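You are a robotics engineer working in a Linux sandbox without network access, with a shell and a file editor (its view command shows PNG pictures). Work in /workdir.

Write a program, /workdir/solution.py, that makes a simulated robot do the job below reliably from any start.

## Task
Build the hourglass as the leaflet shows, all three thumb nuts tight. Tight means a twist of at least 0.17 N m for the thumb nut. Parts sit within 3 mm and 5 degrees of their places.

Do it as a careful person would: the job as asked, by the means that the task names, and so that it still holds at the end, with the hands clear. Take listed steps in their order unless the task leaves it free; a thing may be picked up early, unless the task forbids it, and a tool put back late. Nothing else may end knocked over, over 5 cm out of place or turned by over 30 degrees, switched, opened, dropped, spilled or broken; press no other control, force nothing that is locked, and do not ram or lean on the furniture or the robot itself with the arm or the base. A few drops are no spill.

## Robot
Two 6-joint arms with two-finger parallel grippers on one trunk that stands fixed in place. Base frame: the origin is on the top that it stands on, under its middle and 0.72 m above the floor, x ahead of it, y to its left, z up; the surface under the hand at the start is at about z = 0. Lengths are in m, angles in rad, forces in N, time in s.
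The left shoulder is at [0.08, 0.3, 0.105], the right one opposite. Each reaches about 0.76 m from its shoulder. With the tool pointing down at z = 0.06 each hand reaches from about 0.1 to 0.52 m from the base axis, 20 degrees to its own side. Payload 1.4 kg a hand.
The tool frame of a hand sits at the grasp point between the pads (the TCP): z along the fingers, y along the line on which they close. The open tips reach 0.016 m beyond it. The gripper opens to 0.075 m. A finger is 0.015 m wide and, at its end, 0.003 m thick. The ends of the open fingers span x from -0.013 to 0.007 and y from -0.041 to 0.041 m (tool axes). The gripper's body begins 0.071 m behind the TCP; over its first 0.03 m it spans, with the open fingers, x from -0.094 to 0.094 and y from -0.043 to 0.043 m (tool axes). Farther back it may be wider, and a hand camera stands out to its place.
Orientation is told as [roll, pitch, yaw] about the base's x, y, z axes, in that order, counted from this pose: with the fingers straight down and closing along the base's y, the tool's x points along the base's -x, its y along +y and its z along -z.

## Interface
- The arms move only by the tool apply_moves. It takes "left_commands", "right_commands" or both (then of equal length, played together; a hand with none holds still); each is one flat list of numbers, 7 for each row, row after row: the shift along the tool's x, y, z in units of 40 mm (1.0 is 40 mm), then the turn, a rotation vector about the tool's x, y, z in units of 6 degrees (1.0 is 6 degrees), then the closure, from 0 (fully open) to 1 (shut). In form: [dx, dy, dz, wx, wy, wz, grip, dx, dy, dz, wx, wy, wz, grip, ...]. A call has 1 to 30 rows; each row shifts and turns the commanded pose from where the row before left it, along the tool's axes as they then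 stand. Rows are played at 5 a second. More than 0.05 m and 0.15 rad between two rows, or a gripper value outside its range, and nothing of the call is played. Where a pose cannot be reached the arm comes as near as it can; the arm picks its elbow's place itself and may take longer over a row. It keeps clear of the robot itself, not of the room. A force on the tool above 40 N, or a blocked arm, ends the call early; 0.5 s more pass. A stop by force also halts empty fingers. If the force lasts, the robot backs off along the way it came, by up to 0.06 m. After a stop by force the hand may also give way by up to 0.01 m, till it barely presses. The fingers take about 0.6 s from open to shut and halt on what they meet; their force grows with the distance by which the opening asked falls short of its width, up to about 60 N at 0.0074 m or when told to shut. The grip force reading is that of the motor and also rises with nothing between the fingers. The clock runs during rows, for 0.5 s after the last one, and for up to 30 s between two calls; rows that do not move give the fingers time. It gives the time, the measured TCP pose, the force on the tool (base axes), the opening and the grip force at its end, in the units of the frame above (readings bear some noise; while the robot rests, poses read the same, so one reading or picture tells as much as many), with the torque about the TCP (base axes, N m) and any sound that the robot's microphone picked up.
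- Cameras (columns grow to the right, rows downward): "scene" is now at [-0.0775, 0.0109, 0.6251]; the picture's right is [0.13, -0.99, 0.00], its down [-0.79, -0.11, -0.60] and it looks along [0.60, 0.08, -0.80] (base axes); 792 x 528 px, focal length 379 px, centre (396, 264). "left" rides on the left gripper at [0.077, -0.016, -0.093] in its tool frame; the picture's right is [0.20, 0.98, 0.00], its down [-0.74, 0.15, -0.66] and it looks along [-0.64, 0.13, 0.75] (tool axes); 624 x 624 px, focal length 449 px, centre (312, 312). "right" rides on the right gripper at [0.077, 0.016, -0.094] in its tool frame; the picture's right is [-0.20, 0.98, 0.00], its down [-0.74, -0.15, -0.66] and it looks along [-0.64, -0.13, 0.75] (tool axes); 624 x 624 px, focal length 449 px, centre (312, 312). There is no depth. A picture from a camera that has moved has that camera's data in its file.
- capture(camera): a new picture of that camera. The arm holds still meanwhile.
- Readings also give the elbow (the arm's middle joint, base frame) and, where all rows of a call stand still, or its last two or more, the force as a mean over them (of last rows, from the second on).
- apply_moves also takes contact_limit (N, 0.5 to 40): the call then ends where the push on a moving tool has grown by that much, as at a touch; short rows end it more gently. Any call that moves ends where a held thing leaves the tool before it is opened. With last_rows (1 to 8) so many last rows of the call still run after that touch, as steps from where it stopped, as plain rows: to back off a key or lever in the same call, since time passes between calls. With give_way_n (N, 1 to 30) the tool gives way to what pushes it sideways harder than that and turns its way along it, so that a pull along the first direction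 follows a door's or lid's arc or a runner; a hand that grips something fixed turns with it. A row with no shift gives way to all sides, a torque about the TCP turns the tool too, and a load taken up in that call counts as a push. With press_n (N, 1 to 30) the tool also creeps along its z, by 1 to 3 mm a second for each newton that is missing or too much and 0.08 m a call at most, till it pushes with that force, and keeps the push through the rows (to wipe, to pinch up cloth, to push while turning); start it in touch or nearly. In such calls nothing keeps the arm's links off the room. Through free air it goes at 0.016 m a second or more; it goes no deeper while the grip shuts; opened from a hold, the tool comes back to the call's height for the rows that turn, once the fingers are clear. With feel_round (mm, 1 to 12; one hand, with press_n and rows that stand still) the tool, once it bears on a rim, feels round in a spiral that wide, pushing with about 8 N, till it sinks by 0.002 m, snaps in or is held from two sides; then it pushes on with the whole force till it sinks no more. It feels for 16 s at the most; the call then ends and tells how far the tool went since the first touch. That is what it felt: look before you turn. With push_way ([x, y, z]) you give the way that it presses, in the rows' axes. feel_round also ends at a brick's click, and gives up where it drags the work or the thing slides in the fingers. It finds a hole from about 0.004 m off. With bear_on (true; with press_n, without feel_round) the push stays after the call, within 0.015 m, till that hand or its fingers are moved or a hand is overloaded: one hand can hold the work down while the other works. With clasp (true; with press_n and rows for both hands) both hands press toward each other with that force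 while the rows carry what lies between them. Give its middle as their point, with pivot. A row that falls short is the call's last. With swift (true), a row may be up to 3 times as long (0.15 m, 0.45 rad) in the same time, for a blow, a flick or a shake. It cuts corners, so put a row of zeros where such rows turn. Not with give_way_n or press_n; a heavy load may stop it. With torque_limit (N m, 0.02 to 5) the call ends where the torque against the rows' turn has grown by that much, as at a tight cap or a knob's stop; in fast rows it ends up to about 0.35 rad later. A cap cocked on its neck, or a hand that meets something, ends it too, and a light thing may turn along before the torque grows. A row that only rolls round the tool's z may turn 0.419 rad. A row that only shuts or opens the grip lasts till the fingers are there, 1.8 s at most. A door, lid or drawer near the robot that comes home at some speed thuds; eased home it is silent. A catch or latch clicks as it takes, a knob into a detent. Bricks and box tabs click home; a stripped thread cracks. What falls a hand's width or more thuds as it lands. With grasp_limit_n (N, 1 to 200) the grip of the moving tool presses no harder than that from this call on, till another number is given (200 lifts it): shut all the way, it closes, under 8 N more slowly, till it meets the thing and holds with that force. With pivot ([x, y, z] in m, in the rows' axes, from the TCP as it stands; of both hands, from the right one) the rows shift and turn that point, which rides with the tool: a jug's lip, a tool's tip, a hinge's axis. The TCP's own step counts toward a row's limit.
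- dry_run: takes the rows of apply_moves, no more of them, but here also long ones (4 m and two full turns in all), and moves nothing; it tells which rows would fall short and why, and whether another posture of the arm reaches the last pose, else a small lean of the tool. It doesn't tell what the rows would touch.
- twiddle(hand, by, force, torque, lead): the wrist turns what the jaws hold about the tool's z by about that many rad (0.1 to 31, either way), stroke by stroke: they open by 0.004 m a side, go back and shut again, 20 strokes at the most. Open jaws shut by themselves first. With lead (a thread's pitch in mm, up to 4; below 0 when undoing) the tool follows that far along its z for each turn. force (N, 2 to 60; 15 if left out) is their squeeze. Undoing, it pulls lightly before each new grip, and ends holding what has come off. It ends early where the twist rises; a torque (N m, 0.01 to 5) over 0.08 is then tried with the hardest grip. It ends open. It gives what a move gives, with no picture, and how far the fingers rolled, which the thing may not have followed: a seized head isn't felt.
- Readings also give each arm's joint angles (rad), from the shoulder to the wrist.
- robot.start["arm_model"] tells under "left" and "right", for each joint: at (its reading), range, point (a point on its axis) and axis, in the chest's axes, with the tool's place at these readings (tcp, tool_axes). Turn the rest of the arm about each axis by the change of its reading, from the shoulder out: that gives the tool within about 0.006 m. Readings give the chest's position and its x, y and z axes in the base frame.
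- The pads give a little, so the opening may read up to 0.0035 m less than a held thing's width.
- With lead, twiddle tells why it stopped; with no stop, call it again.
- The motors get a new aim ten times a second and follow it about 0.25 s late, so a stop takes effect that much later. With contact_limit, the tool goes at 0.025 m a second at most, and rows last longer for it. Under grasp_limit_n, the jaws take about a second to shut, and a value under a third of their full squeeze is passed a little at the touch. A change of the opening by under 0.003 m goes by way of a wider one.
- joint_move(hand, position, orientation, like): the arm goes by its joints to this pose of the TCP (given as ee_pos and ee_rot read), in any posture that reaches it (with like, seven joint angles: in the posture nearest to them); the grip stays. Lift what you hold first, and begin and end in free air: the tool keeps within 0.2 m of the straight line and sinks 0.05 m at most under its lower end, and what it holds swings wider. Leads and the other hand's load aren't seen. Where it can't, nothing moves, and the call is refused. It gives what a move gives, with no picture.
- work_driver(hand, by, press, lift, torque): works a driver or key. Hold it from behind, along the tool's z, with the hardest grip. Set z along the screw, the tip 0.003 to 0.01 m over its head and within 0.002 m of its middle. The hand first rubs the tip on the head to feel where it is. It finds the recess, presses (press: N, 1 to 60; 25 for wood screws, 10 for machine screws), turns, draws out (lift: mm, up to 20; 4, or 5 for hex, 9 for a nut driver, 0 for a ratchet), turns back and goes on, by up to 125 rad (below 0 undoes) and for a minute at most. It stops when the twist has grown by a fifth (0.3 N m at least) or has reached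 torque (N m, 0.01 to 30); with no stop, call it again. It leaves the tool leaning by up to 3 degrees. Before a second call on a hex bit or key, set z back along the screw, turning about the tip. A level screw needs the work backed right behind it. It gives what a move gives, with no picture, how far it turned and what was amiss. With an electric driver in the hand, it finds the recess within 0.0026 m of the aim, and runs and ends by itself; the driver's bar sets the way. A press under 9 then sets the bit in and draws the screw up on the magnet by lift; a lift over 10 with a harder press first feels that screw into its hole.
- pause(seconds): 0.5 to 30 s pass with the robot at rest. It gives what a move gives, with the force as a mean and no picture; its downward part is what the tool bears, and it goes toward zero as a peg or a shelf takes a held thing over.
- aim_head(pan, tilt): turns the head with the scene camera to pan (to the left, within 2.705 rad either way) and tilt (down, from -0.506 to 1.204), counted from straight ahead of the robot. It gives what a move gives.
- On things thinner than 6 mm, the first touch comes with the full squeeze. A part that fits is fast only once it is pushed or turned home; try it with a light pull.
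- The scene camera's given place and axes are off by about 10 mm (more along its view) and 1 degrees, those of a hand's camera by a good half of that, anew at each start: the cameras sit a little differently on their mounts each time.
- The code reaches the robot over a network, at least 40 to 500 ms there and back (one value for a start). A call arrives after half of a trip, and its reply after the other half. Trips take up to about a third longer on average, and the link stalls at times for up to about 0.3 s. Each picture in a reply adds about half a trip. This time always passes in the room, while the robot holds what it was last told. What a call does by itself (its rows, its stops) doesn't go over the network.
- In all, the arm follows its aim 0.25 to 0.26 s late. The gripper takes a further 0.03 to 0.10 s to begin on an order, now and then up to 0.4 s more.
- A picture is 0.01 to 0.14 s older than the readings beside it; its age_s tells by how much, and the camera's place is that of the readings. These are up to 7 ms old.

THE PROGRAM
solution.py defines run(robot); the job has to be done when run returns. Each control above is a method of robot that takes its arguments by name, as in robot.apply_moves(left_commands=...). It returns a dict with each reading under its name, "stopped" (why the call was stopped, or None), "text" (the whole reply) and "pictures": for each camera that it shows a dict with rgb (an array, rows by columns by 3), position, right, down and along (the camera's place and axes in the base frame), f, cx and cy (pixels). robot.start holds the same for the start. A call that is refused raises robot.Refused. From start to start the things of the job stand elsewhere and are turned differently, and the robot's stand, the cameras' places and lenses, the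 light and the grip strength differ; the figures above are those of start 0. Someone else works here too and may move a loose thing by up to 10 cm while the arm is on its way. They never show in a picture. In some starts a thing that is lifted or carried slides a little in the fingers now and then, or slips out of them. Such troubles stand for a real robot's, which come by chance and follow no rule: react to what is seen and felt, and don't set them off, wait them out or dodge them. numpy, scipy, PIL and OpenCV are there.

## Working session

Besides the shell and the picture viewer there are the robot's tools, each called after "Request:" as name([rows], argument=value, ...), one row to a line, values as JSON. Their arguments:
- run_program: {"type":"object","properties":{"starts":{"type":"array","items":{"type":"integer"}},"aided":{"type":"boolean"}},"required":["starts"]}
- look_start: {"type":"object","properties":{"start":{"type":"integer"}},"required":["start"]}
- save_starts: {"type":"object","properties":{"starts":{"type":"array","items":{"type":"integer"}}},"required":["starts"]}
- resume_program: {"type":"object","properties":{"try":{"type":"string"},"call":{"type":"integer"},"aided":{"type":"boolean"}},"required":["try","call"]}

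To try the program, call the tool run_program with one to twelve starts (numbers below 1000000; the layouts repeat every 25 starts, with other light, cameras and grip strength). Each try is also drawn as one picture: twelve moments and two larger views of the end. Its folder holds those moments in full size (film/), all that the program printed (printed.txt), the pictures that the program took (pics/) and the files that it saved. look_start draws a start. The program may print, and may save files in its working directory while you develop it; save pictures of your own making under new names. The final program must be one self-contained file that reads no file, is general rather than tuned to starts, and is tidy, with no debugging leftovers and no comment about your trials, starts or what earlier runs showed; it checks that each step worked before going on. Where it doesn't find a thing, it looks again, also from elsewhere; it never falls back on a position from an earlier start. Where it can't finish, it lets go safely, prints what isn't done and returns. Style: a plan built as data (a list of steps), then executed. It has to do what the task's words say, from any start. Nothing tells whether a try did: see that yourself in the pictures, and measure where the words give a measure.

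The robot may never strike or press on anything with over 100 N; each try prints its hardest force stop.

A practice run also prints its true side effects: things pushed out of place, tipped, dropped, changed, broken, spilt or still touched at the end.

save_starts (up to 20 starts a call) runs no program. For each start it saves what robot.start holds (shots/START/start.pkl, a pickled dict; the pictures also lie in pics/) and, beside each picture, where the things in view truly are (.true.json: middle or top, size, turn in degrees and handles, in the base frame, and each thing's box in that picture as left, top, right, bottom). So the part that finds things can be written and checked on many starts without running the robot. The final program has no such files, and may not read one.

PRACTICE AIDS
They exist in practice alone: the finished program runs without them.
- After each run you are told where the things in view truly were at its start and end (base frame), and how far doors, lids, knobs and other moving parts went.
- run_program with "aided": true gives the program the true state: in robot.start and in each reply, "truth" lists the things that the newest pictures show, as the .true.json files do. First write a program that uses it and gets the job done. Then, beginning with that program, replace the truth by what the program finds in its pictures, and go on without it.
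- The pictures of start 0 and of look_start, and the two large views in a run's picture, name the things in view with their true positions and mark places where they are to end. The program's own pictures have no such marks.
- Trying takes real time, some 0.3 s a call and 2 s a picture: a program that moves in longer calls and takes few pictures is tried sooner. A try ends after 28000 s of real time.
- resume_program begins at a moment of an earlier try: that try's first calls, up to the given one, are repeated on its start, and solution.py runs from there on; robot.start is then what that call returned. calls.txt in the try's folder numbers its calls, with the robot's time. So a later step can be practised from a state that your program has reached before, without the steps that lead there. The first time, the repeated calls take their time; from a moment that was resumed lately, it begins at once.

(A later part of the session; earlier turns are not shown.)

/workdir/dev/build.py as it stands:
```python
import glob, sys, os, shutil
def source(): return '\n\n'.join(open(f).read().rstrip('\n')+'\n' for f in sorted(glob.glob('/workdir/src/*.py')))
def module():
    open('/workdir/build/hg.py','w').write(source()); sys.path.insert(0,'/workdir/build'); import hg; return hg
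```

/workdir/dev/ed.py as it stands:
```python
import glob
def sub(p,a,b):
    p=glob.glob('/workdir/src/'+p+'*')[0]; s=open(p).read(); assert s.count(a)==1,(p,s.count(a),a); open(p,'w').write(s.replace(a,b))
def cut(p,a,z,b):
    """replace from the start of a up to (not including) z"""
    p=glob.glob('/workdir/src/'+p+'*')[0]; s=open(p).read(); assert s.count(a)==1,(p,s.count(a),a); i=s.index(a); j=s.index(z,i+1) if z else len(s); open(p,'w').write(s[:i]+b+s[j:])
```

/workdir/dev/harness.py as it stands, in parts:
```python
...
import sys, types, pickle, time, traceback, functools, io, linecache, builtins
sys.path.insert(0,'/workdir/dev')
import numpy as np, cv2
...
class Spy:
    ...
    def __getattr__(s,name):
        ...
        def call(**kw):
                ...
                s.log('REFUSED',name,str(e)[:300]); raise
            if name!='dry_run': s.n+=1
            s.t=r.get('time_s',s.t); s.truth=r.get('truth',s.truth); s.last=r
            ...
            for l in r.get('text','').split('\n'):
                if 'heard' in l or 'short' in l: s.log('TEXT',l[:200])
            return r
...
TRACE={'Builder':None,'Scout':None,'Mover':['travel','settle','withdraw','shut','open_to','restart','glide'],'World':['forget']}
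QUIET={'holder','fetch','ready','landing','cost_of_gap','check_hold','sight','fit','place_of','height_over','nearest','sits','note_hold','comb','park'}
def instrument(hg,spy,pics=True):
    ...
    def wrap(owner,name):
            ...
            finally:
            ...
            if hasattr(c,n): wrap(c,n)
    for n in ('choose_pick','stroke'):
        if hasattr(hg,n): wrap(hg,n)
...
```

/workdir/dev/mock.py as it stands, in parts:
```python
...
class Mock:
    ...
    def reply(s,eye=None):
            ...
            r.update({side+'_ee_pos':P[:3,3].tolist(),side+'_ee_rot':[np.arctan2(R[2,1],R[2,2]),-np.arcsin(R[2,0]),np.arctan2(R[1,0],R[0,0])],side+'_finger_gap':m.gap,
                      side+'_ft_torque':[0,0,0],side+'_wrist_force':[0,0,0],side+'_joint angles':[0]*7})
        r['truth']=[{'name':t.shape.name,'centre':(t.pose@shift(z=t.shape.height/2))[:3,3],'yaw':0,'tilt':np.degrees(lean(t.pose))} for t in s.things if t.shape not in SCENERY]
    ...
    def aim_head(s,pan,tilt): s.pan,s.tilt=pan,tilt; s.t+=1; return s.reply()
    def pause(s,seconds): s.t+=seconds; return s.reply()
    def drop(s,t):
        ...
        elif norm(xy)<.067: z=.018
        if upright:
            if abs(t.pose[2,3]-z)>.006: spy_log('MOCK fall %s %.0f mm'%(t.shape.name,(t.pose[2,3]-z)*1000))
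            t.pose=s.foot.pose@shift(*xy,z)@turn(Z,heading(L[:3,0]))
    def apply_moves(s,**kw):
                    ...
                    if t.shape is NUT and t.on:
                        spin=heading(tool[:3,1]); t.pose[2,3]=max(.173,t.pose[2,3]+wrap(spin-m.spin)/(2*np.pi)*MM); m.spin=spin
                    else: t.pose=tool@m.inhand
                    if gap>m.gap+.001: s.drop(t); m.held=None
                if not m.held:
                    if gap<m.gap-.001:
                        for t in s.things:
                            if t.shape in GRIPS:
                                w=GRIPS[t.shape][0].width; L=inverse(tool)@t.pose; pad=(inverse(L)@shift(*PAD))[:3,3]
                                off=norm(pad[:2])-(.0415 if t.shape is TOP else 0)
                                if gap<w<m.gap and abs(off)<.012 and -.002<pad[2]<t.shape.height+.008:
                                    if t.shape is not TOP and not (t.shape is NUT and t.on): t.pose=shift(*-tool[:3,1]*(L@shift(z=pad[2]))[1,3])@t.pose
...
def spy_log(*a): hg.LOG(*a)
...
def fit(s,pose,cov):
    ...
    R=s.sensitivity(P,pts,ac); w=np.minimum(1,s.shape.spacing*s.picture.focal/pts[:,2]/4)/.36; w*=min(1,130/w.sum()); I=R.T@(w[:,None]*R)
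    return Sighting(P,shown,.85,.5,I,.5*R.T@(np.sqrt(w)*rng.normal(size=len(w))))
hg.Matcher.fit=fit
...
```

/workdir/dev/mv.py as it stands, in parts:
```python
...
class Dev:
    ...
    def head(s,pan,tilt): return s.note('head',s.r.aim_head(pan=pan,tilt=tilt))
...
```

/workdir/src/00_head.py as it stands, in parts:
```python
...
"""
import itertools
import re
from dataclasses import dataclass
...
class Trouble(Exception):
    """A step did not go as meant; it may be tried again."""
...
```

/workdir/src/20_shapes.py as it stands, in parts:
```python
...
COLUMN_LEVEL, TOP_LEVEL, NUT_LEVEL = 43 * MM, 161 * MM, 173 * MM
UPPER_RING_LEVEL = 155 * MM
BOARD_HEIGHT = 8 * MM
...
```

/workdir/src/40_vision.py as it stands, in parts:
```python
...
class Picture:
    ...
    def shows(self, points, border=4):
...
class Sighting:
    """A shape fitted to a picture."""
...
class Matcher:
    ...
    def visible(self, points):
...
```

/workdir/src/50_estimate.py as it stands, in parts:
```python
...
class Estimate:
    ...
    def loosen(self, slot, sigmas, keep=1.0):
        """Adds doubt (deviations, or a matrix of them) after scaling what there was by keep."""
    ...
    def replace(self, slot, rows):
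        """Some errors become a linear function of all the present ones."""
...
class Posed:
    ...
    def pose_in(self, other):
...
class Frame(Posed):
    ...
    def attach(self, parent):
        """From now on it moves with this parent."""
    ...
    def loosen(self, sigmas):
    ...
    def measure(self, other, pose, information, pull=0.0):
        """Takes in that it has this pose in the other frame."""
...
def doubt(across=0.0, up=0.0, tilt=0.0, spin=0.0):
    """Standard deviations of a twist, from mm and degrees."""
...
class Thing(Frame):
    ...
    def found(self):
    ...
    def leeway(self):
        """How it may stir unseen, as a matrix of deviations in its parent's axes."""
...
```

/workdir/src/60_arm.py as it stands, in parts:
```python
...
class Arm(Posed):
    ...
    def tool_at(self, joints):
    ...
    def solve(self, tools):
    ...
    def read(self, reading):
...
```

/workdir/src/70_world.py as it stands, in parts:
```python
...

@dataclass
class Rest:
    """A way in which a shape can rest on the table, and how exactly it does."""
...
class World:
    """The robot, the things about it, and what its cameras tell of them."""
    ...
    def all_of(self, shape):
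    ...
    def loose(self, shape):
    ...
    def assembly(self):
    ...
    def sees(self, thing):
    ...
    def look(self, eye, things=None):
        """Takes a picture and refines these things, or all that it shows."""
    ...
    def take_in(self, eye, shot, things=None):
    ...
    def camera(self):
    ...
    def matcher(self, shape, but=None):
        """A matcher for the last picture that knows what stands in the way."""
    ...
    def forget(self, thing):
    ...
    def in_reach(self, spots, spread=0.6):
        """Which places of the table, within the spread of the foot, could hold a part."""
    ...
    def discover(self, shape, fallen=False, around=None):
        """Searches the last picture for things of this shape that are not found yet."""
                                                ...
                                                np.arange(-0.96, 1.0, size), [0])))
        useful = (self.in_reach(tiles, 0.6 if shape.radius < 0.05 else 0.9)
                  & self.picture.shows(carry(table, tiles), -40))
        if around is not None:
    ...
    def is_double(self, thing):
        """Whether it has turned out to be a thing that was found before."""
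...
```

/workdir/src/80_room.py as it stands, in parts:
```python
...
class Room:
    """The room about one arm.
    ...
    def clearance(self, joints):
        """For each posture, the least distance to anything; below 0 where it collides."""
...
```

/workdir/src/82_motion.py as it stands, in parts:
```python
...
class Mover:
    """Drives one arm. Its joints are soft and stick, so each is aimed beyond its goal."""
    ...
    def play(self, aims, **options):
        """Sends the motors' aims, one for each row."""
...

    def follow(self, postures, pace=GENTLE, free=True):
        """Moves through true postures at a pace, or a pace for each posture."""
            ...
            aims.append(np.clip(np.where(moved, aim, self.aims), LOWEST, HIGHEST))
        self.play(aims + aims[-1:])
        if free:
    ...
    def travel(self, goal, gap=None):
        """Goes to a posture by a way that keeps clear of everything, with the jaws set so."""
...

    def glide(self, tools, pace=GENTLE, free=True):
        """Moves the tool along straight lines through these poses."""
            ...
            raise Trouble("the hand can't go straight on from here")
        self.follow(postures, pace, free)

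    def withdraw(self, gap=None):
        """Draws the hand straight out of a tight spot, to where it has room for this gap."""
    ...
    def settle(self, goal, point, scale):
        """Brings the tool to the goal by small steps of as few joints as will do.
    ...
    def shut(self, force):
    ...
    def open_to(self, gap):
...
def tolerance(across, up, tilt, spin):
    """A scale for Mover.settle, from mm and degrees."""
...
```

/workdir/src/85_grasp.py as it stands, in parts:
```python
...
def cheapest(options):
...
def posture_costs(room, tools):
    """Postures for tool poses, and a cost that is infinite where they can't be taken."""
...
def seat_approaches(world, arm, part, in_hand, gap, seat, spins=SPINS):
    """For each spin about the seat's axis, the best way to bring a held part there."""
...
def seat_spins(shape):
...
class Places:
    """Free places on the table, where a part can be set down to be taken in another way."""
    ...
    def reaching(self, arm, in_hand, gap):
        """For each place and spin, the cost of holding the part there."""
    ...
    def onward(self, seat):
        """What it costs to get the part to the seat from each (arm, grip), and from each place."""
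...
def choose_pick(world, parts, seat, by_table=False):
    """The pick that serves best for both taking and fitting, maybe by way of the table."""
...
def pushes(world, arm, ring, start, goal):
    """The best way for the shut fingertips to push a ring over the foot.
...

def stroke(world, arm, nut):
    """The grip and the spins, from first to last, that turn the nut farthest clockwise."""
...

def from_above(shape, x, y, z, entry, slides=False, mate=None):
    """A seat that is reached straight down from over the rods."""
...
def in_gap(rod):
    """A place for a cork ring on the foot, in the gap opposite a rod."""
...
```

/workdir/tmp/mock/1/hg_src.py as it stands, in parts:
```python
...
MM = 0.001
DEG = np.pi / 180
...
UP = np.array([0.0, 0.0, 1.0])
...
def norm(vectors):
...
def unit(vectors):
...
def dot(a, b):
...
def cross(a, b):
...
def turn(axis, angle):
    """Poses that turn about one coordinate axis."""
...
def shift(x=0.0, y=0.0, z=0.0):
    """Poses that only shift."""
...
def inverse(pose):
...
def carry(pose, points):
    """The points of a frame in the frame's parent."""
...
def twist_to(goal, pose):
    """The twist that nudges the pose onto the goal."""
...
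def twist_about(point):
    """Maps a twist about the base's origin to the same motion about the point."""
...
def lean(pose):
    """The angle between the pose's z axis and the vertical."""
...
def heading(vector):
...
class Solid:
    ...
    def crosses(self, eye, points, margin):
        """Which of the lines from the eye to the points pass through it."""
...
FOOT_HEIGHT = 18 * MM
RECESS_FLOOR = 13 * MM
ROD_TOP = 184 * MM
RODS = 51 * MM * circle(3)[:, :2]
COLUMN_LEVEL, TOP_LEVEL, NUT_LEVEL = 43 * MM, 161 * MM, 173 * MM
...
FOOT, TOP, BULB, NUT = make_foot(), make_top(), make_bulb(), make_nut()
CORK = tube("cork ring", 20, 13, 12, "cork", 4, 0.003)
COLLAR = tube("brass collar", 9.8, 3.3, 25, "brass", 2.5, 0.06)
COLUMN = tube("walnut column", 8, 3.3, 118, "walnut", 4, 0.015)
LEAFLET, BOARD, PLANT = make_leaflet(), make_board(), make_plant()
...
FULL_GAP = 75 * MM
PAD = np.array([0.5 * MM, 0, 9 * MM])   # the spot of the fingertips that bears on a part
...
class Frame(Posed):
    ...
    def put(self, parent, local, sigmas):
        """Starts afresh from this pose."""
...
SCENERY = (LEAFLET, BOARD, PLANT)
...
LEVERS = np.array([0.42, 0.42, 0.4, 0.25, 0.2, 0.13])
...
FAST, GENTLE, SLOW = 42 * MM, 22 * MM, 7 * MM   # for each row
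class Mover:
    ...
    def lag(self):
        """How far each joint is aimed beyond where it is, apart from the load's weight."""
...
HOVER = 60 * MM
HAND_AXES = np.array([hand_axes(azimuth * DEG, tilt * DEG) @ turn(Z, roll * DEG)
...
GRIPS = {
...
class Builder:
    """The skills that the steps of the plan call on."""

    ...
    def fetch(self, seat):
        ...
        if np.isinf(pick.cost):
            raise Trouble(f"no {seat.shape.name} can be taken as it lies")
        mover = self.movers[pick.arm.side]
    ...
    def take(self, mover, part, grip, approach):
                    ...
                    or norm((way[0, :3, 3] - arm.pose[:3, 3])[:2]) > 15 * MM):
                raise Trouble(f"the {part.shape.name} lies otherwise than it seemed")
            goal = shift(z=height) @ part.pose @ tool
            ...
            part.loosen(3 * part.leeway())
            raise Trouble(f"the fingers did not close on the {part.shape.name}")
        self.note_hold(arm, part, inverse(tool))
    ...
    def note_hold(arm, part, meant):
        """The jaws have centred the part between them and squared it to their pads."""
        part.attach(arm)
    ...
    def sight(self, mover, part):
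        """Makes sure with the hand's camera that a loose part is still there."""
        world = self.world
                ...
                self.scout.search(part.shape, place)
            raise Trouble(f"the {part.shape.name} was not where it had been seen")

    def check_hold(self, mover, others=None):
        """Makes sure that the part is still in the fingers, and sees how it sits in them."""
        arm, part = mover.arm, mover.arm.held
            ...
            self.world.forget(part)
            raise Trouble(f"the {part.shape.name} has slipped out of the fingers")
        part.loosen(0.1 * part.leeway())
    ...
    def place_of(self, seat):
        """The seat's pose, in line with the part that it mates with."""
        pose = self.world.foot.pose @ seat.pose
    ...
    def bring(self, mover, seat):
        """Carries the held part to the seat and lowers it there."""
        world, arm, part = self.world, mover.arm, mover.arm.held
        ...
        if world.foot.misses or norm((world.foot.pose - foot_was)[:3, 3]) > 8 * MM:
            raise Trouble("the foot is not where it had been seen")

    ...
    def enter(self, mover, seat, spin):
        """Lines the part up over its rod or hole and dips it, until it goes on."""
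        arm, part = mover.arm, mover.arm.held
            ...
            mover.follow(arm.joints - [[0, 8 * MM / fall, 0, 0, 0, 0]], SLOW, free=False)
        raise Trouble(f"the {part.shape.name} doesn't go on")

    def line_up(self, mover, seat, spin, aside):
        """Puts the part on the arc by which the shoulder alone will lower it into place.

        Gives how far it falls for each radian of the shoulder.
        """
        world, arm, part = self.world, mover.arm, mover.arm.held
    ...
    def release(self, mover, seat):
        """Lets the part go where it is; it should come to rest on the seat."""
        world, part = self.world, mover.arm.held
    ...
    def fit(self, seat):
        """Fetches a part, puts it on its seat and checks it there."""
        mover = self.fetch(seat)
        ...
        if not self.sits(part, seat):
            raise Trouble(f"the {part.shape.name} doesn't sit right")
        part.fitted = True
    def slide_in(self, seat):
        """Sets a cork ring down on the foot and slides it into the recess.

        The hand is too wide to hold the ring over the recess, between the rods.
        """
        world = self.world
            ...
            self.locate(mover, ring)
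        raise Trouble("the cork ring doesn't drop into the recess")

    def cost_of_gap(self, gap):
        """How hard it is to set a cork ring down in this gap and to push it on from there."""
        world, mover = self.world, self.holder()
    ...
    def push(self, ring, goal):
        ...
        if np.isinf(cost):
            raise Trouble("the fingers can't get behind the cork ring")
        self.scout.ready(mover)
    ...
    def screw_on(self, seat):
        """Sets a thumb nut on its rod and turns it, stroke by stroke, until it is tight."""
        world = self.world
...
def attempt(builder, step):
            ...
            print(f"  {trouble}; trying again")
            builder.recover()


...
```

```bash
cd /workdir; cat > src/90_scout.py <<'E'
# ---------------------------------------------------------------- scouting

CLEAR_RAYS = unit(np.array([[0, -0.28, 1], [0, -0.52, 1], [-0.4, -0.45, 1], [0.4, -0.45, 1]]))
SEARCH_ORDER = (FOOT, TOP, LEAFLET, COLUMN, BOARD, BULB, CORK, COLLAR, NUT)
PARKED = np.array([0.0, -0.15, 1.3, 1.45, 0.0, 0.0])
TABLE_SPOTS = np.array(list(itertools.product(np.arange(-0.05, 0.85, 0.05),
                                              np.arange(-0.9, 0.9, 0.05), [0.01])))


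class Scout:
    """Brings the cameras to where they can see what is needed."""

    def __init__(self, world, movers):
        self.world, self.movers = world, movers
        self.parked, self.calibrated = set(), set()
        self.hopes = np.ones(len(TABLE_SPOTS))   # that something there has been overlooked

    def lift_hands(self):
        self.world.take_in("scene", self.world.robot.start["pictures"]["scene"])
        self.comb(SEARCH_ORDER[:3])
        for mover in self.movers.values():
            mover.rise()

    def survey(self):
        """Finds the parts, first with the head's camera and then from nearer by."""
        world = self.world
        self.sweep_head(SEARCH_ORDER[:6], (0.7, -0.7))
        for mover in self.movers.values():
            self.park(mover)
        self.sweep_head(SEARCH_ORDER, (-0.55, 0.1, 0.7))
        if not world.foot.found:
            self.search(FOOT)
        mover = self.nearest(world.foot.middle)
        self.ready(mover)
        for thing in world.found():
            if thing.found and not thing.seen_near and thing.shape not in SCENERY:
                if norm(thing.middle - mover.arm.base) < 0.75:
                    self.view(mover, thing.middle, 0.3, thing)
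                    self.comb(SEARCH_ORDER)

    def nearest(self, point):
        """The arm for looking at a point; one that is at work is preferred."""
        return min(self.movers.values(), key=lambda mover: norm(point - mover.arm.base)
                   + 0.1 * (mover in self.parked) - 0.15 * (mover in self.calibrated))

    def make_way(self, mover):
        for other in self.movers.values():
            if other is not mover:
                self.park(other)
        self.parked.discard(mover)

    def ready(self, mover):
        """Clears the other arm away, and learns this one's errors if they are not known."""
        self.make_way(mover)
        eyes = []
        for views in range(8 * (mover not in self.calibrated)):
            self.view(mover, self.world.foot.middle, 0.3, self.world.foot, eyes)
            self.comb(SEARCH_ORDER)
            if views >= 2 and mover.arm.knows_tips and self.world.sees(self.world.foot):
                self.calibrated.add(mover)
                break
            if not self.world.foot.found:
                break
        if mover not in self.calibrated:
            raise Trouble("the hand's camera doesn't make out the foot")

    def park(self, mover):
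        """Folds an arm up and turns it aside."""
        if mover in self.parked:
            return
        postures = np.tile(PARKED, (14, 1))
        postures[:, 0] = mover.arm.sign * np.arange(14) * 0.11
        clear = mover.room().clearance(postures)
        mover.travel(postures[(clear + 10 * MM * abs(postures[:, 0])).argmax()])
        self.parked.add(mover)

    def glance(self, point):
        """Looks at a point with the head's camera."""
        way = point - self.world.head.pose[:3, 3]
        self.world.robot.aim_head(pan=float(heading(way)),
                                  tilt=float(min(np.arctan2(-way[2], norm(way[:2])), 1.2)))
        self.world.look("scene")

    def sweep_head(self, shapes, pans):
        for pan in pans:
            self.world.robot.aim_head(pan=pan, tilt=0.9)
            self.world.look("scene")
            self.comb(shapes)

    def comb(self, shapes, fallen=(), around=None):
        """Forgets what is not where it was, and searches the last picture for these shapes."""
        world = self.world
        for thing in world.found():
            built_on = thing is world.foot and world.bulb.fitted
            if thing.parent is world.base and not built_on:
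                if thing.misses > min(thing.sightings - 1, 1) or world.is_double(thing):
                    world.forget(thing)
        for shape in shapes:
            columns = [thing.middle for thing in world.loose(COLUMN)]
            if shape is not BOARD:
                world.discover(shape, around=around)
            elif columns:
                world.discover(shape, around=np.median(columns, 0))
            if shape in fallen or shape is BULB and world.pictures > 3:
                world.discover(shape, True, around)
        spots = carry(inverse(world.camera.pose), TABLE_SPOTS)
        seen = world.matcher(None).visible(spots)
        self.hopes[seen] *= np.clip(1.3 * norm(spots[seen]) - 0.25, 0.15, 0.9)

    def view(self, mover, point, distance, thing=None, eyes=None):
        """Looks at a point with a hand's camera, from elsewhere than the eyes listed."""
        arm, eyes = mover.arm, [] if eyes is None else eyes
        axes, spots, sizes = np.indices((len(HAND_AXES), len(CLEAR_RAYS), 3)).reshape(3, -1)
        cameras, scales = (HAND_AXES @ arm.camera.local)[axes], 1.3 ** sizes
        rays = dot(cameras[:, :3, :3], CLEAR_RAYS[spots, None])
        cameras[:, :3, 3] = point - rays * distance * scales[:, None]
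        tools = cameras @ inverse(arm.camera.local)
        postures, spare = arm.solve(tools)
        costs = (6 * scales + 2 * norm((postures - arm.joints) * LEVERS) + 2 * (spots > 0)
                 + 8 * (rays[:, 2] + 0.75) ** 2 + 100 * np.maximum(0.2 - tools[:, 2, 3], 0) ** 1.5
                 + 10 * np.maximum(abs(postures[:, 0]) - 1.2, 0)
                 + np.where((spare > 0.08) & (tools[:, 2, 3] > 0.12), 0, np.inf))
        for eye in eyes:
            costs += 9 * np.exp(-norm(rays - unit(point - eye)) / 0.4)
        best = costs.argsort()[:250]
        best = best[np.isfinite(costs[best])]
        gap = None if arm.knows_tips else FULL_GAP
        clear = mover.room(gap).clearance(postures[best]) if len(best) else np.zeros(1)
        if clear.max() > 8 * MM:
            wanted = 20 * MM if mover in self.calibrated else 45 * MM
            costs = costs[best] + 1000 * np.maximum(wanted - clear, 0) + 100 * (clear <= 8 * MM)
            for other in self.world.found():
                for solid in other.shape.solids if other is not thing else ():
                    local = carry(inverse(other.pose), np.vstack([point, cameras[best, :3, 3]]))
                    costs += 4 * solid.crosses(local[0], local[1:], 8 * MM)
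            self.make_way(mover)
            with contextlib.suppress(Barred):
                mover.travel(postures[best[costs.argmin()]], gap)
        self.world.look(arm.side)
        eyes.append(arm.camera.pose[:3, 3])

    def search(self, shape, around=None):
        """Looks where it is most likely to be, until one more thing of this shape is found."""
        world = self.world
        missing = sum(not thing.found for thing in world.all_of(shape))
        self.hopes = np.maximum(self.hopes / self.hopes[world.in_reach(TABLE_SPOTS)].max(), 0.02)
        if around is not None:
            self.hopes += 10 * np.exp(-(norm(TABLE_SPOTS[:, :2] - around[:2]) / 0.12) ** 2)
        eyes = []
        for eye in 3 * ["hand"] * world.foot.found + 3 * ["head"] + 9 * ["hand"]:
            spot = self.likeliest_spot(shape)
            if eye == "head":
                for mover in self.movers.values():
                    self.park(mover)
                self.glance(spot)
            else:
                self.view(self.nearest(spot), spot, 0.33, eyes=eyes)
            self.hopes[norm(TABLE_SPOTS - spot) < 0.1] *= 0.5
            self.comb(SEARCH_ORDER, fallen=[shape])
            if sum(not thing.found for thing in world.all_of(shape)) < missing:
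                return
        raise Trouble(f"a {shape.name} is nowhere to be seen")

    def likeliest_spot(self, shape):
        world = self.world
        middle = np.mean(world.bench, 0) if world.bench else np.array([0.35, 0, 0])
        odds = (self.hopes * world.in_reach(TABLE_SPOTS, spread_of(shape))
                * np.exp(-(norm(TABLE_SPOTS - middle) / 0.3) ** 2))
        nearness = np.exp(-(norm(TABLE_SPOTS - TABLE_SPOTS[:, None]) / 0.1) ** 2)
        return TABLE_SPOTS[(nearness @ odds).argmax()]
E
cat > src/92_skills.py <<'E'
# ------------------------------------------------------------------ skills

LINE_UP_GAP = 4 * MM
SECOND_TRIES = np.array([0, 0, 1, -1, 2, -2, 0.5, -0.5, 3, -3]) * MM   # along the camera's view
TIGHT = 0.22   # N m, more than it takes to turn a loose nut


class Builder:
    """The skills that the steps of the plan call on."""

    def __init__(self, robot):
        self.world = World(robot)
        self.movers = {side: Mover(self.world, arm) for side, arm in self.world.arms.items()}
        self.scout = Scout(self.world, self.movers)
        self.grip = None

    def holder(self):
        return next((mover for mover in self.movers.values() if mover.arm.held), None)

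    def lift_hands(self, _):
        self.scout.lift_hands()

    def survey(self, _):
        self.scout.survey()

    # Taking hold

    def fetch(self, seat):
        """Ends with a part in a hand, held so that it can be fitted; gives that hand's mover."""
        for _ in range(5):
            mover = self.holder() or self.pick_up(seat)
            if self.grip.fits and np.isfinite(self.landing(mover, seat).cost):
                return mover
            places = Places(self.world, mover.arm.held)
            self.set_down(mover, places, places.onward(seat)[1])
        raise Trouble(f"the {seat.shape.name} can't be brought into a grip that serves")

    def spare_parts(self, shape):
        """The parts to choose from; one that lies amiss on the foot comes before all others."""
        world = self.world
        if not world.loose(shape):
            self.scout.search(shape)
        return [part for part in world.loose(shape) if part.parent is world.foot] or world.loose(shape)

    def pick_up(self, seat):
        world, parts = self.world, self.spare_parts(seat.shape)
        pick = choose_pick(world, parts, seat)
        if np.isinf(pick.cost):
            pick = choose_pick(world, parts, seat, by_table=True)
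        if np.isinf(pick.cost):
            place, eyes = parts[0].middle, []
            for _ in range(2):
                self.scout.view(self.scout.nearest(place), place, 0.25, parts[0], eyes)
                self.scout.comb(SEARCH_ORDER)
            raise Trouble(f"no {seat.shape.name} can be taken as it lies")
        mover = self.movers[pick.arm.side]
        self.scout.ready(mover)
        if not pick.part.found:
            raise Trouble(f"the {seat.shape.name} was not where it had been seen")
        self.take(mover, pick.part, pick.grip, pick.approach)
        return mover

    def take(self, mover, part, grip, approach):
        world, arm = self.world, mover.arm
        mover.travel(approach.postures[0], grip.opening)
        tool = turn(Z, approach.spin) @ grip.tool
        for height in (18 * MM, 0.0):
            self.sight(mover, part)
            room = Room(world, arm, grip.opening, touched=[part])
            way = shift(z=np.linspace(height + 20 * MM, 0, 4)) @ part.pose @ tool
            postures, spare = arm.solve(way)
            if (spare.min() < 0 or room.clearance(postures).min() < -2 * MM
                    or norm((way[0, :3, 3] - arm.pose[:3, 3])[:2]) > 15 * MM):
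                raise Trouble(f"the {part.shape.name} lies otherwise than it seemed")
            goal = shift(z=height) @ part.pose @ tool
            mover.glide(shift(z=1.5 * MM) @ goal, GENTLE if height else SLOW)
            mover.settle(goal, goal[:3, 3], tolerance(2.5, 2 + height / 4, 5, 8))
        world.look(arm.side, [part])
        goal = part.pose @ tool
        mover.settle(goal, goal[:3, 3], tolerance(1.6, 1.2, 4, 6))
        mover.shut(grip.force)
        if abs(arm.gap - grip.width) > 5 * MM:
            mover.open_to(grip.opening)
            part.loosen(3 * part.leeway())
            raise Trouble(f"the fingers did not close on the {part.shape.name}")
        lift = 40 * MM
        if part.parent is world.foot and part.shape in (COLLAR, COLUMN, TOP):
            lift = ROD_TOP + 12 * MM - part.local[2, 3]
        self.note_hold(arm, part, inverse(tool))
        self.grip = grip
        mover.glide(shift(z=lift) @ arm.pose, GENTLE / 2)
        self.check_hold(mover)

    @staticmethod
    def note_hold(arm, part, meant):
        """The jaws have centred the part between them and squared it to their pads."""
        part.attach(arm)
        part.loosen(part.leeway() * [0.5, 12, 0.5, 4, 0.7, 4])
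        square = np.r_[0, 0, 0, unit(cross(part.local[:3, 2], np.eye(3)[Y]))]
        centred = twist_about(PAD - part.local[:3, 3])[Y]
        part.measure(arm, meant, np.outer(square, square) / DEG ** 2
                     + np.outer(centred, centred) / (0.5 * MM) ** 2)
        arm.held = part

    def sight(self, mover, part):
        """Makes sure with the hand's camera that a loose part is still there."""
        world = self.world
        world.look(mover.arm.side)
        if not world.sees(part):
            place = part.middle
            world.forget(part)
            self.scout.comb([part.shape], [part.shape], around=place)
            if not part.found:
                mover.withdraw()
                self.scout.search(part.shape, place)
            raise Trouble(f"the {part.shape.name} was not where it had been seen")

    def has_slipped(self, arm):
        return arm.held and arm.gap < self.grip.width / 2 + 2 * MM

    def check_hold(self, mover, others=None):
        """Makes sure that the part is still in the fingers, and sees how it sits in them."""
        arm, part = mover.arm, mover.arm.held
        if self.has_slipped(arm):
            raise Trouble(f"the {part.shape.name} has slipped out of the fingers")
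        part.loosen(0.1 * part.leeway())
        self.world.look(arm.side, others and [*others, part])

    def set_down(self, mover, places, onward=0.0):
        """Puts the held part on the table, at the place from which it is best to go on."""
        world, arm, part = self.world, mover.arm, mover.arm.held
        costs = places.reaching(arm, part.local, self.grip.opening) + np.reshape(onward, (-1, 1))
        if np.isinf(costs.min(initial=np.inf)):
            raise Trouble(f"there is no place to set the {part.shape.name} down")
        place = places.poses[np.unravel_index(costs.argmin(), costs.shape)]
        mover.travel(arm.solve(shift(z=HOVER) @ place @ inverse(part.local))[0])
        for height in (10 * MM, 0.0):
            self.check_hold(mover)
            goal = shift(z=height) @ place @ inverse(part.local)
            mover.glide(shift(z=2 * MM) @ goal, GENTLE / 2)
            mover.settle(goal, place[:3, 3], tolerance(6, 1 + height / 4, 2, 20))
        mover.open_to(self.grip.opening)
        arm.held = None
        place[:2, 3] = part.pose[:2, 3]
        part.put(world.base, place, doubt(4, 0.3, 0.3, 6))
        mover.withdraw()
        self.sight(mover, part)

    # Putting in place

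    def place_of(self, seat):
        """The seat's pose, in line with the part that it mates with."""
        pose = self.world.foot.pose @ seat.pose
        for mate in self.world.assembly():
            if mate.shape is seat.mate:
                pose[:2, 3] = (mate.pose @ shift(z=mate.shape.height))[:2, 3]
        return pose

    def landing(self, mover, seat):
        arm, part = mover.arm, mover.arm.held
        return cheapest(seat_approaches(self.world, arm, part, part.local, arm.gap + 8 * MM, seat,
                                        seat_spins(part.shape)))

    def bring(self, mover, seat):
        """Carries the held part to the seat and lowers it there."""
        world, part = self.world, mover.arm.held
        approach, foot_was = self.landing(mover, seat), world.foot.pose
        mover.travel(approach.postures[0])
        self.check_hold(mover)
        if not world.sees(world.foot):
            self.scout.glance(world.foot.middle)
        if world.foot.misses or norm((world.foot.pose - foot_was)[:3, 3]) > 8 * MM:
            self.scout.comb([FOOT])
            raise Trouble("the foot is not where it had been seen")

        def tools(way):
            shifts = shift(*world.foot.pose[:3, :3] @ np.reshape(way, (-1, 3)).T)
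            return shifts @ self.place_of(seat) @ turn(Z, approach.spin) @ inverse(part.local)

        over = seat.entry + LINE_UP_GAP
        before = approach.way[approach.way[:, 2] > over + 3 * MM]
        mover.glide(tools(np.vstack([before, UP * (over + MM)])), GENTLE / 2)
        if seat.entry:
            self.enter(mover, seat, approach.spin)
        end = approach.way[-1] + UP * MM
        if self.height_over(part, seat) > end[2] + 1.5 * MM and seat.shape is not NUT:
            mover.glide(tools(end), GENTLE / 2, free=False)

    def height_over(self, part, seat):
        return (part.pose - self.place_of(seat))[2, 3]

    def enter(self, mover, seat, spin):
        """Lines the part up over its rod or hole and dips it, until it goes on."""
        arm, part = mover.arm, mover.arm.held

        def sink(depth, pace):
            """Lowers it by the shoulder alone; gives how far it is below the entry."""
            way = self.height_over(part, seat) - seat.entry + depth
            mover.follow(arm.joints + [[0, way / fall, 0, 0, 0, 0]], pace, free=False)
            return seat.entry - self.height_over(part, seat)

        enough = 3.5 * MM if seat.shape is NUT else 6 * MM
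        for aside in SECOND_TRIES:
            fall = self.line_up(mover, seat, spin, aside)
            for depth, least in np.array([(6, 1.0), (10, 3.0), (13, 6.0)]) * MM:
                sunk = sink(depth, SLOW / 2)
                LOG('dip', aside, depth, sunk, mover.lag())
                if sunk > enough:
                    return
                if sunk < least:
                    break
            sink(-LINE_UP_GAP - 2 * MM, SLOW)
        raise Trouble(f"the {part.shape.name} doesn't go on")

    def line_up(self, mover, seat, spin, aside):
        """Puts the part on the arc by which the shoulder alone will lower it into place.

        Gives how far it falls for each radian of the shoulder.
        """
        world, arm, part = self.world, mover.arm, mover.arm.held
        for tries_left in reversed(range(5)):
            self.check_hold(mover, world.assembly())
            mouth = shift(z=seat.entry) @ self.place_of(seat) @ turn(Z, spin)
            arc = (twist_about(mouth[:3, 3]) @ arm.twists)[:3, 1]
            view = unit((mouth - arm.camera.pose)[:3, 3] * [1, 1, 0])
            goal = shift(*arc / arc[2] * LINE_UP_GAP + aside * view) @ mouth
            along_arc = np.eye(6)
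            along_arc[:2, 2] = -arc[:2] / arc[2]
            scale = tolerance(0.4, 2.5, 4, 0.5 if part.shape is TOP else 15) @ along_arc
            if not tries_left or norm(scale @ twist_to(goal, part.pose)) < 1.3:
                return -arc[2]
            if lean(inverse(goal) @ part.pose) > 3 * DEG:
                mover.glide(shift(z=2 * MM) @ goal @ inverse(part.local), SLOW)
            mover.settle(goal @ inverse(part.local), goal[:3, 3], scale)

    def release(self, mover, seat):
        """Lets the part go where it is; it should come to rest on the seat."""
        world, part = self.world, mover.arm.held
        mover.open_to(min(self.grip.width + 12 * MM, self.grip.opening))
        self.suppose_seated(mover.arm, seat)
        mover.withdraw()
        return part

    def suppose_seated(self, arm, seat):
        """The part has left the hand over the seat."""
        part, foot = arm.held, self.world.foot
        was, arm.held = part.pose_in(foot), None
        rest = turn(Z, heading(was[:3, 0]))
        rest[:3, 3] = *was[:2, 3], NUT_START if seat.shape is NUT else seat.pose[2, 3]
        if seat.shape in (COLLAR, COLUMN, NUT):
            rest[:2, 3] = seat.pose[:2, 3]
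        part.put(foot, rest, doubt(1.2, 1.5, 1.2, 1))

    def locate(self, part, seat=None):
        """Looks at a part on the foot; from elsewhere too, unless it is seen on its seat."""
        world, mover = self.world, self.scout.nearest(part.middle)
        eyes, seen = [mover.arm.camera.pose[:3, 3]], False
        world.look(mover.arm.side)
        for tries_left in reversed(range(4)):
            seen |= world.sees(part)
            if seen and (seat is None or self.sits(part, seat)):
                return
            if tries_left:
                self.scout.view(mover, part.middle, 0.2, part, eyes)
        if seen:
            raise Trouble(f"the {part.shape.name} doesn't sit right")
        place = part.middle
        world.forget(part)
        self.scout.search(part.shape, place)
        raise Trouble(f"the {part.shape.name} has not stayed in its place")

    @staticmethod
    def sits(part, seat):
        off = twist_to(part.local, seat.pose)
        slack = NUT_START - NUT_LEVEL if part.shape is NUT else 0
        return (norm(off[:2]) < 2.5 * MM and -2.5 * MM < off[2] < 2.5 * MM + slack
                and lean(part.local) < 4 * DEG)

    def occupant(self, seat):
        """The part that is thought to be on the seat, if any."""
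        return next((part for part in self.world.all_of(seat.shape)
                     if part.found and part.parent is self.world.foot and self.sits(part, seat)), None)

    def fit(self, seat):
        """Fetches a part, puts it on its seat and checks it there."""
        part = self.occupant(seat)
        if part is None:
            mover = self.fetch(seat)
            self.bring(mover, seat)
            part = self.release(mover, seat)
        self.locate(part, seat)
        part.fitted = True
        return part

    # The cork ring in the recess

    def slide_in(self, seat):
        """Sets a cork ring down on the foot and slides it into the recess.

        The hand is too wide to hold the ring over the recess, between the rods.
        """
        world = self.world
        ring = next((cork for cork in world.loose(CORK) if cork.parent is world.foot), None)
        if ring is None:
            gap = min((in_gap(rod) for rod in RODS), key=self.cost_of_gap)
            mover = self.fetch(gap)
            self.bring(mover, gap)
            ring = self.release(mover, gap)
        for _ in range(8):
            self.locate(ring)
            if self.sits(ring, seat):
                ring.fitted = True
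                return
            self.push(ring, self.place_of(seat)[:3, 3])
        raise Trouble("the cork ring doesn't drop into the recess")

    def cost_of_gap(self, gap):
        """How hard it is to set a cork ring down in this gap and to push it on from there."""
        world, mover = self.world, self.holder()
        cost = min(pushes(world, arm, world.foot, self.place_of(gap)[:3, 3], world.foot.middle)[0]
                   for arm in world.arms.values())
        if mover:
            return cost + min(self.landing(mover, gap).cost, 50)
        return cost + min(choose_pick(world, self.spare_parts(CORK), gap).cost, 50)

    def push(self, ring, goal):
        """Pushes a ring on the foot a stretch toward the goal."""
        world, start = self.world, ring.pose[:3, 3]
        options = {mover: pushes(world, mover.arm, ring, start, goal)
                   for mover in self.movers.values()}
        mover = min(options, key=lambda mover: options[mover][0])
        cost, tool = options[mover]
        if np.isinf(cost):
            raise Trouble("the fingers can't get behind the cork ring")
        self.scout.ready(mover)
        arm, way, left = mover.arm, unit((goal - start) * [1, 1, 0]), norm((goal - start)[:2])
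        length = left + 4 * MM if left < 20 * MM else min(left - 12 * MM, 21 * MM)
        behind = shift(*-4 * MM * way) @ tool
        off = twist_to(behind, arm.pose)
        if norm(off[:3]) > 15 * MM or norm(off[3:]) > 0.15:
            mover.withdraw()
            above = shift(*-10 * MM * way + 18 * MM * UP) @ behind
            mover.travel(arm.solve(above)[0], 0.0)
            world.look(arm.side)
        mover.glide(shift(z=MM) @ behind, SLOW)
        mover.settle(behind, behind[:3, 3], tolerance(1.0, 1.0, 4, 4))
        mover.glide(shift(*length * way) @ tool, SLOW / 2)
        moved = np.clip(dot((arm.pose - tool)[:3, 3], way), 0, left)
        rest = shift(*moved * way) @ ring.pose
        rest[2, 3] = RECESS_FLOOR + 2 * MM if left - moved < 4 * MM else FOOT_HEIGHT
        ring.put(world.foot, inverse(world.foot.pose) @ shift(*rest[:3, 3]),
                 doubt(2.5, 2.5, 4) if left - moved < 8 * MM else doubt(2.5, 0.3, 0.3))
        mover.glide(shift(*-4 * MM * way) @ arm.pose, SLOW)

    # The thumb nuts

    def screw_on(self, seat):
        """Sets a thumb nut on its rod and turns it, stroke by stroke, until it is tight."""
        world, nut = self.world, self.fit(seat)
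        arm, grip, spins = choose_stroke(world, nut)
        mover = self.movers[arm.side]
        self.scout.ready(mover)
        above = shift(*nut.pose[:3, 3] + 35 * MM * UP) @ turn(Z, spins[0]) @ grip.tool
        mover.travel(arm.solve(above)[0], grip.opening)
        stops = 0
        for _ in range(int(10 * 2 * np.pi / (spins[0] - spins[-1]))):
            stops = stops + 1 if self.stroke(mover, nut, seat, grip, spins) else 0
            if stops >= 2 and nut.local[2, 3] < NUT_LEVEL + 1.5 * MM:
                mover.withdraw()
                return self.locate(nut, seat)
        raise Trouble("the thumb nut doesn't come tight")

    def stroke(self, mover, nut, seat, grip, spins):
        """Takes a new hold of the nut and turns it; gives whether it has met a tight nut's twist."""
        world, arm = self.world, mover.arm

        def tools(spins, lift=0.0):
            place = (world.foot.pose @ seat.pose)[:2, 3]
            return shift(*place, max(nut.pose[2, 3], NUT_LEVEL) + lift) @ turn(Z, spins) @ grip.tool

        turned = (spins[0] - heading(arm.pose[:3, 1]) + np.pi / 2 + 1) % (2 * np.pi) - 1
        mover.glide(tools(spins[0] - np.linspace(turned, 0, 12)[1:], 4 * MM), FAST)
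        nut.loosen(doubt(0.1, 0.4, 0.2))
        world.look(arm.side, [world.foot, world.top, nut])
        mover.glide(tools(spins[0]), SLOW)
        mover.settle(tools(spins[0]), nut.middle, tolerance(1.2, 1.2, 4, 8))
        mover.shut(grip.force)
        try:
            if abs(arm.gap - grip.width) > 4 * MM:
                raise Trouble("the fingers did not close on the thumb nut")
            mover.glide(tools(spins[1:], -0.5 * MM), GENTLE, free=False, torque_limit=TIGHT)
            return False
        except Stopped as stop:
            if "torque" not in str(stop) and "twist" not in str(stop):
                raise
            return True
        finally:
            LOG('stroke', nut.local[2, 3], np.degrees(wrap(spins[0] - heading(arm.pose[:3, 1]) + np.pi / 2 - 2) + 2), mover.lag(), np.array(mover.reading[arm.side + "_ft_torque"]), np.array(mover.reading[arm.side + "_wrist_force"]), arm.gap)
            mover.open_to(grip.opening)

    # When something has gone wrong

    def recover(self, seat):
        """Gets the hands out of the way, and finds what has slipped from them or been moved."""
        world, lost = self.world, None
        for mover in self.movers.values():
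            arm, part = mover.arm, mover.arm.held
            over_seat = part and world.foot.found and norm(
                (part.pose - self.place_of(seat))[:2, 3]) < 4 * MM
            if self.has_slipped(arm) and over_seat:
                self.suppose_seated(arm, seat)
            elif self.has_slipped(arm):
                arm.held, lost = None, (part.shape, part.middle)
                world.forget(part)
            elif over_seat and self.height_over(part, seat) < seat.entry + 10 * MM:
                rise = seat.entry + 12 * MM - self.height_over(part, seat)
                mover.glide(shift(z=rise) @ arm.pose, SLOW, free=False)
            if mover not in self.scout.parked:
                mover.withdraw()
        if lost:
            self.scout.search(*lost)
        if self.scout.calibrated and not world.foot.found:
            self.scout.search(FOOT)

    def let_go(self):
        """Sets down what is held and folds the arms away."""
        mover = self.holder()
        if mover:
            with contextlib.suppress(Trouble):
                self.set_down(mover, Places(self.world, mover.arm.held))
        for mover in self.movers.values():
            with contextlib.suppress(Trouble):
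                self.scout.park(mover)
E
cat > tmp/e3.py <<'E'
import sys; sys.path.insert(0,'/workdir/dev')
from ed import *
sub('00',"import itertools\n","import contextlib\nimport itertools\n")
sub('20',"UPPER_RING_LEVEL =","NUT_START = 179 * MM   # where a nut rests before its thread takes\nUPPER_RING_LEVEL =")
sub('70',"useful = (self.in_reach(tiles, 0.6 if shape.radius < 0.05 else 0.9)\n                  & self.picture.shows(carry(table, tiles), -40))",
 "useful = self.in_reach(tiles, spread_of(shape)) & self.picture.shows(carry(table, tiles), -40)")
sub('70','''@dataclass
class Rest:''','''def spread_of(shape):
    """How far from the foot a thing of this shape is looked for."""
    return 0.6 if shape.radius < 0.05 else 0.9


@dataclass
class Rest:''')
sub('82',"def follow(self, postures, pace=GENTLE, free=True):","def follow(self, postures, pace=GENTLE, free=True, **options):")
sub('82',"self.play(aims + aims[-1:])","self.play(aims + aims[-1:], **options)")
sub('82',"def glide(self, tools, pace=GENTLE, free=True):","def glide(self, tools, pace=GENTLE, free=True, **options):")
sub('82',"self.follow(postures, pace, free)","self.follow(postures, pace, free, **options)")
cut('85',"def stroke(world","def from_above",'''def choose_stroke(world, nut):
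    """The arm, the grip and the spins, from first to last, that turn a nut farthest clockwise."""
    best, most = None, 15 * DEG
    for arm, grip in itertools.product(world.arms.values(), STROKE_GRIPS):
        room = Room(world, arm, grip.opening, touched=[nut], grazed=[world.top])
        spins = heading(nut.middle - arm.base) + np.arange(90, -91, -5) * DEG
        tools = shift(*nut.pose[:3, 3]) @ turn(Z, spins) @ grip.tool
        costs = posture_costs(room, shift(z=np.array([0, 12 * MM])) @ tools[:, None])[1]
        free = costs.max(1) < 4.5
        for fits, run in itertools.groupby(range(len(spins)), free.item):
            run = spins[list(run)]
            if fits and run[0] - run[-1] - 4 * grip.penalty ** 2 > most:
                best, most = (arm, grip, run), run[0] - run[-1] - 4 * grip.penalty ** 2
    if best is None:
        raise Trouble("the hand has no room to turn the thumb nut")
    return best


''')
sub('92',"above = shift(*nut.pose[:3, 3] + 35 * MM * UP) @ turn(Z, spins[0]) @ grip.tool\n        mover.travel(arm.solve(above)[0], grip.opening)",
"above = shift(*nut.pose[:3, 3] + 30 * MM * UP) @ turn(Z, spins) @ grip.tool\n        postures, spare = arm.solve(above)\n        mover.travel(postures[(spare + 0.1 * spins).argmax()], grip.opening)")
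sub('95',"            builder.recover()\n","            with contextlib.suppress(Trouble):\n                builder.recover(step.seat)\n")
E
python3 tmp/e3.py
python3 - <<'E'
import re
p='/workdir/dev/harness.py'; s=open(p).read()
s=s.replace("if name!='dry_run': s.n+=1","s.n+=1")
s=s.replace("for n in ('choose_pick','stroke'):","for n in ('choose_pick','choose_stroke'):")
s=s.replace("'sits','note_hold'","'sits','occupant','has_slipped','spare_parts','make_way','likeliest_spot','suppose_seated','note_hold'")
s=s.replace("if 'heard' in l or 'short' in l:","if 'heard' in l or 'short' in l and 'row' in l:")
open(p,'w').write(s)
p='/workdir/dev/mock.py'; s=open(p).read()
s=s.replace("    def pause(s","    def dry_run(s,**kw): return {'stopped':None}\n    def pause(s")
s=s.replace("return Sighting(P,shown,.85,.5,I,","return Sighting(P,shown,.85,.5,len(pts),I,")
s=s.replace("""                        spin=heading(tool[:3,1]); t.pose[2,3]=max(.173,t.pose[2,3]+wrap(spin-m.spin)/(2*np.pi)*MM); m.spin=spin
""","""                        spin=heading(tool[:3,1]); t.pose[2,3]=max(.173,t.pose[2,3]+wrap(spin-m.spin)/(2*np.pi)*MM); m.spin=spin
                        if t.pose[2,3]<=.173 and 'torque_limit' in kw:
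                            m.cmd=m.a.tool_at(m.motors); return dict(s.reply(),stopped='torque')
""")
s=s.replace("    def dry_run(s","    def joint_move(s,**kw): return s.reply()\n    def dry_run(s")
s=s.replace("""                            if t.shape in GRIPS:
                                w=GRIPS[t.shape][0].width; L=inverse(tool)@t.pose; pad=(inverse(L)@shift(*PAD))[:3,3]
""","""                            if t.shape in GRIPS:
                                w=GRIPS[t.shape][0].width; L=inverse(tool)@t.pose; pad=(inverse(L)@shift(*PAD))[:3,3]
                                if t.shape is BULB and pad[2]<.138: w=.056
""")
s=s.replace("""        if upright:
""","""        if z==0 and not upright:
            c=(t.pose@shift(z=t.shape.height/2))[:3,3]; spy_log('MOCK lay',(c[2]-t.shape.radius)*1000,np.degrees(lean(t.pose)))
            t.pose=shift(c[0],c[1],t.shape.radius)@turn(Z,heading(t.pose[:3,2]))@turn(Y,np.pi/2)@shift(z=-t.shape.height/2)
        if upright:
""")
open(p,'w').write(s)
E
time python3 dev/mock.py 1; grep -n "PRINT\|MOCK\|===" tmp/mock/1/trace.txt | head -60
```

```text
Stopped: a marble top is nowhere to be seen. Not done: put the marble top on; screw a thumb nut tight on rod 1; screw a thumb nut tight on rod 2; screw a thumb 
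step 11 calls 686 t 1038 cpu 139 retries 5
1:   0    0.0 === step 0 lift the hands clear
8:   4    7.8 === step 1 find the parts
40:  33   46.1 === step 2 lay a cork ring in the foot's recess
96:  82  117.8 === step 3 stand the bulb in the ring
132: 117  169.8 === step 4 put the other cork ring on the bulb
173: 153  214.8 === step 5 put a collar on rod 1
202: 179  247.8   MOCK fall brass collar 58 mm
207: 183  252.0 === step 6 put a collar on rod 2
237: 210  287.1   MOCK fall brass collar 58 mm
242: 214  291.5 === step 7 put a collar on rod 3
272: 239  322.7   MOCK fall brass collar 91 mm
280: 246  334.4 === step 8 put a column on rod 1
313: 274  373.5 === step 9 put a column on rod 2
347: 304  414.4 === step 10 put a column on rod 3
379: 333  453.3   MOCK fall walnut column 25 mm
384: 337  457.5 === step 11 put the marble top on
421: 372  500.0   MOCK fall marble top 150 mm
478: 435  609.9 PRINT   a marble top is nowhere to be seen; trying again
481: 436  611.4 === step 11 put the marble top on
526: 488  706.1 PRINT   a marble top is nowhere to be seen; trying again
529: 489  707.8 === step 11 put the marble top on
573: 535  784.4 PRINT   a marble top is nowhere to be seen; trying again
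576: 536  785.9 === step 11 put the marble top on
619: 582  860.5 PRINT   a marble top is nowhere to be seen; trying again
622: 583  862.2 === step 11 put the marble top on
668: 633  948.0 PRINT   a marble top is nowhere to be seen; trying again
671: 634  949.5 === step 11 put the marble top on
717: 684 1032.5 PRINT Stopped: a marble top is nowhere to be seen. Not done: put the marble top on; screw a thumb nut tight on rod 1; screw a thumb nut tight on rod 2; screw a thumb nut tight on rod 3.
real	2m19.154s
user	2m18.139s
sys	0m0.535s
```

```bash
cd /workdir; sed -n 384,432p tmp/mock/1/trace.txt | cut -c1-220
```

```text
 337  457.5 === step 11 put the marble top on
 337  457.5 pick_up top
 337  457.5  choose_pick World [top] top -> <0.6 left [195. -92.   6.] tilt 27> calls 0 cpu 0.4
 337  457.5  take left top Grip <0.4 >
 338  458.6    open_to 0.072 -> None calls 1 cpu 0.0
 340  462.5   travel [-1.335  0.266  1.726  0.678  0.02   0.039] 0.072 -> None calls 3 cpu 0.4
 341  462.9   look left cpu 0.0 top(0,-0,-0)
 343  465.0   glide P[153.6 -96.4  39.9] 0.022 -> None calls 2 cpu 0.1
 343  465.0   settle P[153.6 -96.4  38.4] [ 0.154 -0.096  0.038] arr(6, 6) -> True calls 0 cpu 0.0
 344  465.4   look left cpu 0.0 top(0,-0,-0)
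 345  467.3   glide P[153.6 -96.4  21.9] 0.007 -> None calls 1 cpu 0.1
 345  467.3   settle P[153.6 -96.4  20.4] [ 0.154 -0.096  0.02 ] arr(6, 6) -> True calls 0 cpu 0.0
 346  467.7   look left cpu 0.0 top(0,-0,-0)
 346  467.7   settle P[153.6 -96.4  20.4] [ 0.154 -0.096  0.02 ] arr(6, 6) -> True calls 0 cpu 0.0
 347  469.0   shut 45 -> None calls 1 cpu 0.0 gap 52.0
 349  471.3   glide P[153.3 -96.3  61.5] 0.011 -> None calls 2 cpu 0.1
 350  471.7   look left cpu 0.0 top(-0,0,-0 t4/4)
 350  471.7 bring left top
 354  479.7  travel [-0.516  0.191  1.259  1.228  0.083  0.161] -> None calls 4 cpu 0.7
 355  480.1  look left cpu 0.1 foot(0,0,-0) top(-0,0,-0 t3/3) leaf bulb(0,0,-0) colu(-0,-0,-0)
 357  482.0  glide arr(2, 4, 4) 0.011 -> None calls 2 cpu 0.1
 357  482.0  enter left top 4.189
 357  482.0   line_up left top 4.189 0
 358  482.4    look left cpu 0.1 foot(0,0,-0) colu(-0,-0,-0) top(-0,0,-0 t4/4)
 359  483.9    glide P[381.7 109.9 211.4] 0.007 -> None calls 1 cpu 0.1
 360  485.2    settle P[381.7 109.9 209.4] [0.411 0.139 0.188] arr(6, 6) -> True calls 1 cpu 0.0
 361  485.6    look left cpu 0.1 bulb(0,0,-0) colu(0,-0,-0) top(0,0,0)
 362  487.5   dip 0 0.006 -0.001604 [ 0.005  0.035  0.029  0.05   0.023 -0.019]
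 363  488.8   line_up left top 4.189 0
 364  489.2    look left cpu 0.1 bulb(0,0,-0) colu(0,-0,-0) top(-0,0,-0)
 366  491.8    settle P[381.8 109.9 209.4] [0.411 0.139 0.188] arr(6, 6) -> True calls 2 cpu 0.1
 367  492.2    look left cpu 0.1 bulb(0,0,-0) colu(0,-0,-0) top(0,0,-0)
 368  494.3   dip 0 0.006 0.001735 [ 0.005  0.035  0.029  0.049  0.023 -0.019]
 369  496.0   dip 0 0.01 0.005363 [ 0.005  0.036  0.029  0.048  0.023 -0.018]
 370  497.7   dip 0 0.013 0.008554 [ 0.005  0.035  0.029  0.047  0.023 -0.018]
 372  500.0  glide arr(1, 4, 4) 0.011 -> None calls 2 cpu 0.2
 372  500.0 release left top
 372  500.0   MOCK fall marble top 150 mm
 373  501.1  open_to 0.065 -> None calls 1 cpu 0.0
 375  504.4  withdraw  -> None calls 2 cpu 0.2
 375  504.4 locate top top
 376  504.8  look left cpu 0.1 foot(0,-0,-0) !top(0,0,143) leaf
 376  504.8  view left [0.417 0.136 0.167] 0.2 top [[0.29  0.169 0.285]]
 378  509.7   travel [-0.433  0.07   1.314  1.395  0.13   1.725] None -> None calls 2 cpu 0.5
 379  510.1   look left cpu 0.2 foot(0,0,-0) !top(-0,0,143) nut(0,0,-0) colu(0,0,-0)
 379  510.1  view left [0.417 0.136 0.167] 0.2 top [[0.29  0.169 0.285],[0.403 0.261 0.315]]
 383  520.1   travel [-0.614  0.027  1.407  1.327 -0.419 -1.841] None -> None calls 4 cpu 1.0
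 384  520.5   look left cpu 0.2 foot(0,0,-0) !top(-0,0,143) bulb(0,0,-0) coll(0,-0,-0) nut(0,0,-0) colu(0,0,-0)
 384  520.5  view left [0.417 0.136 0.167] 0.2 top [[0.29  0.169 0.285],[0.403 0.261 0.315],[0.323 0.028 0.302]]
```

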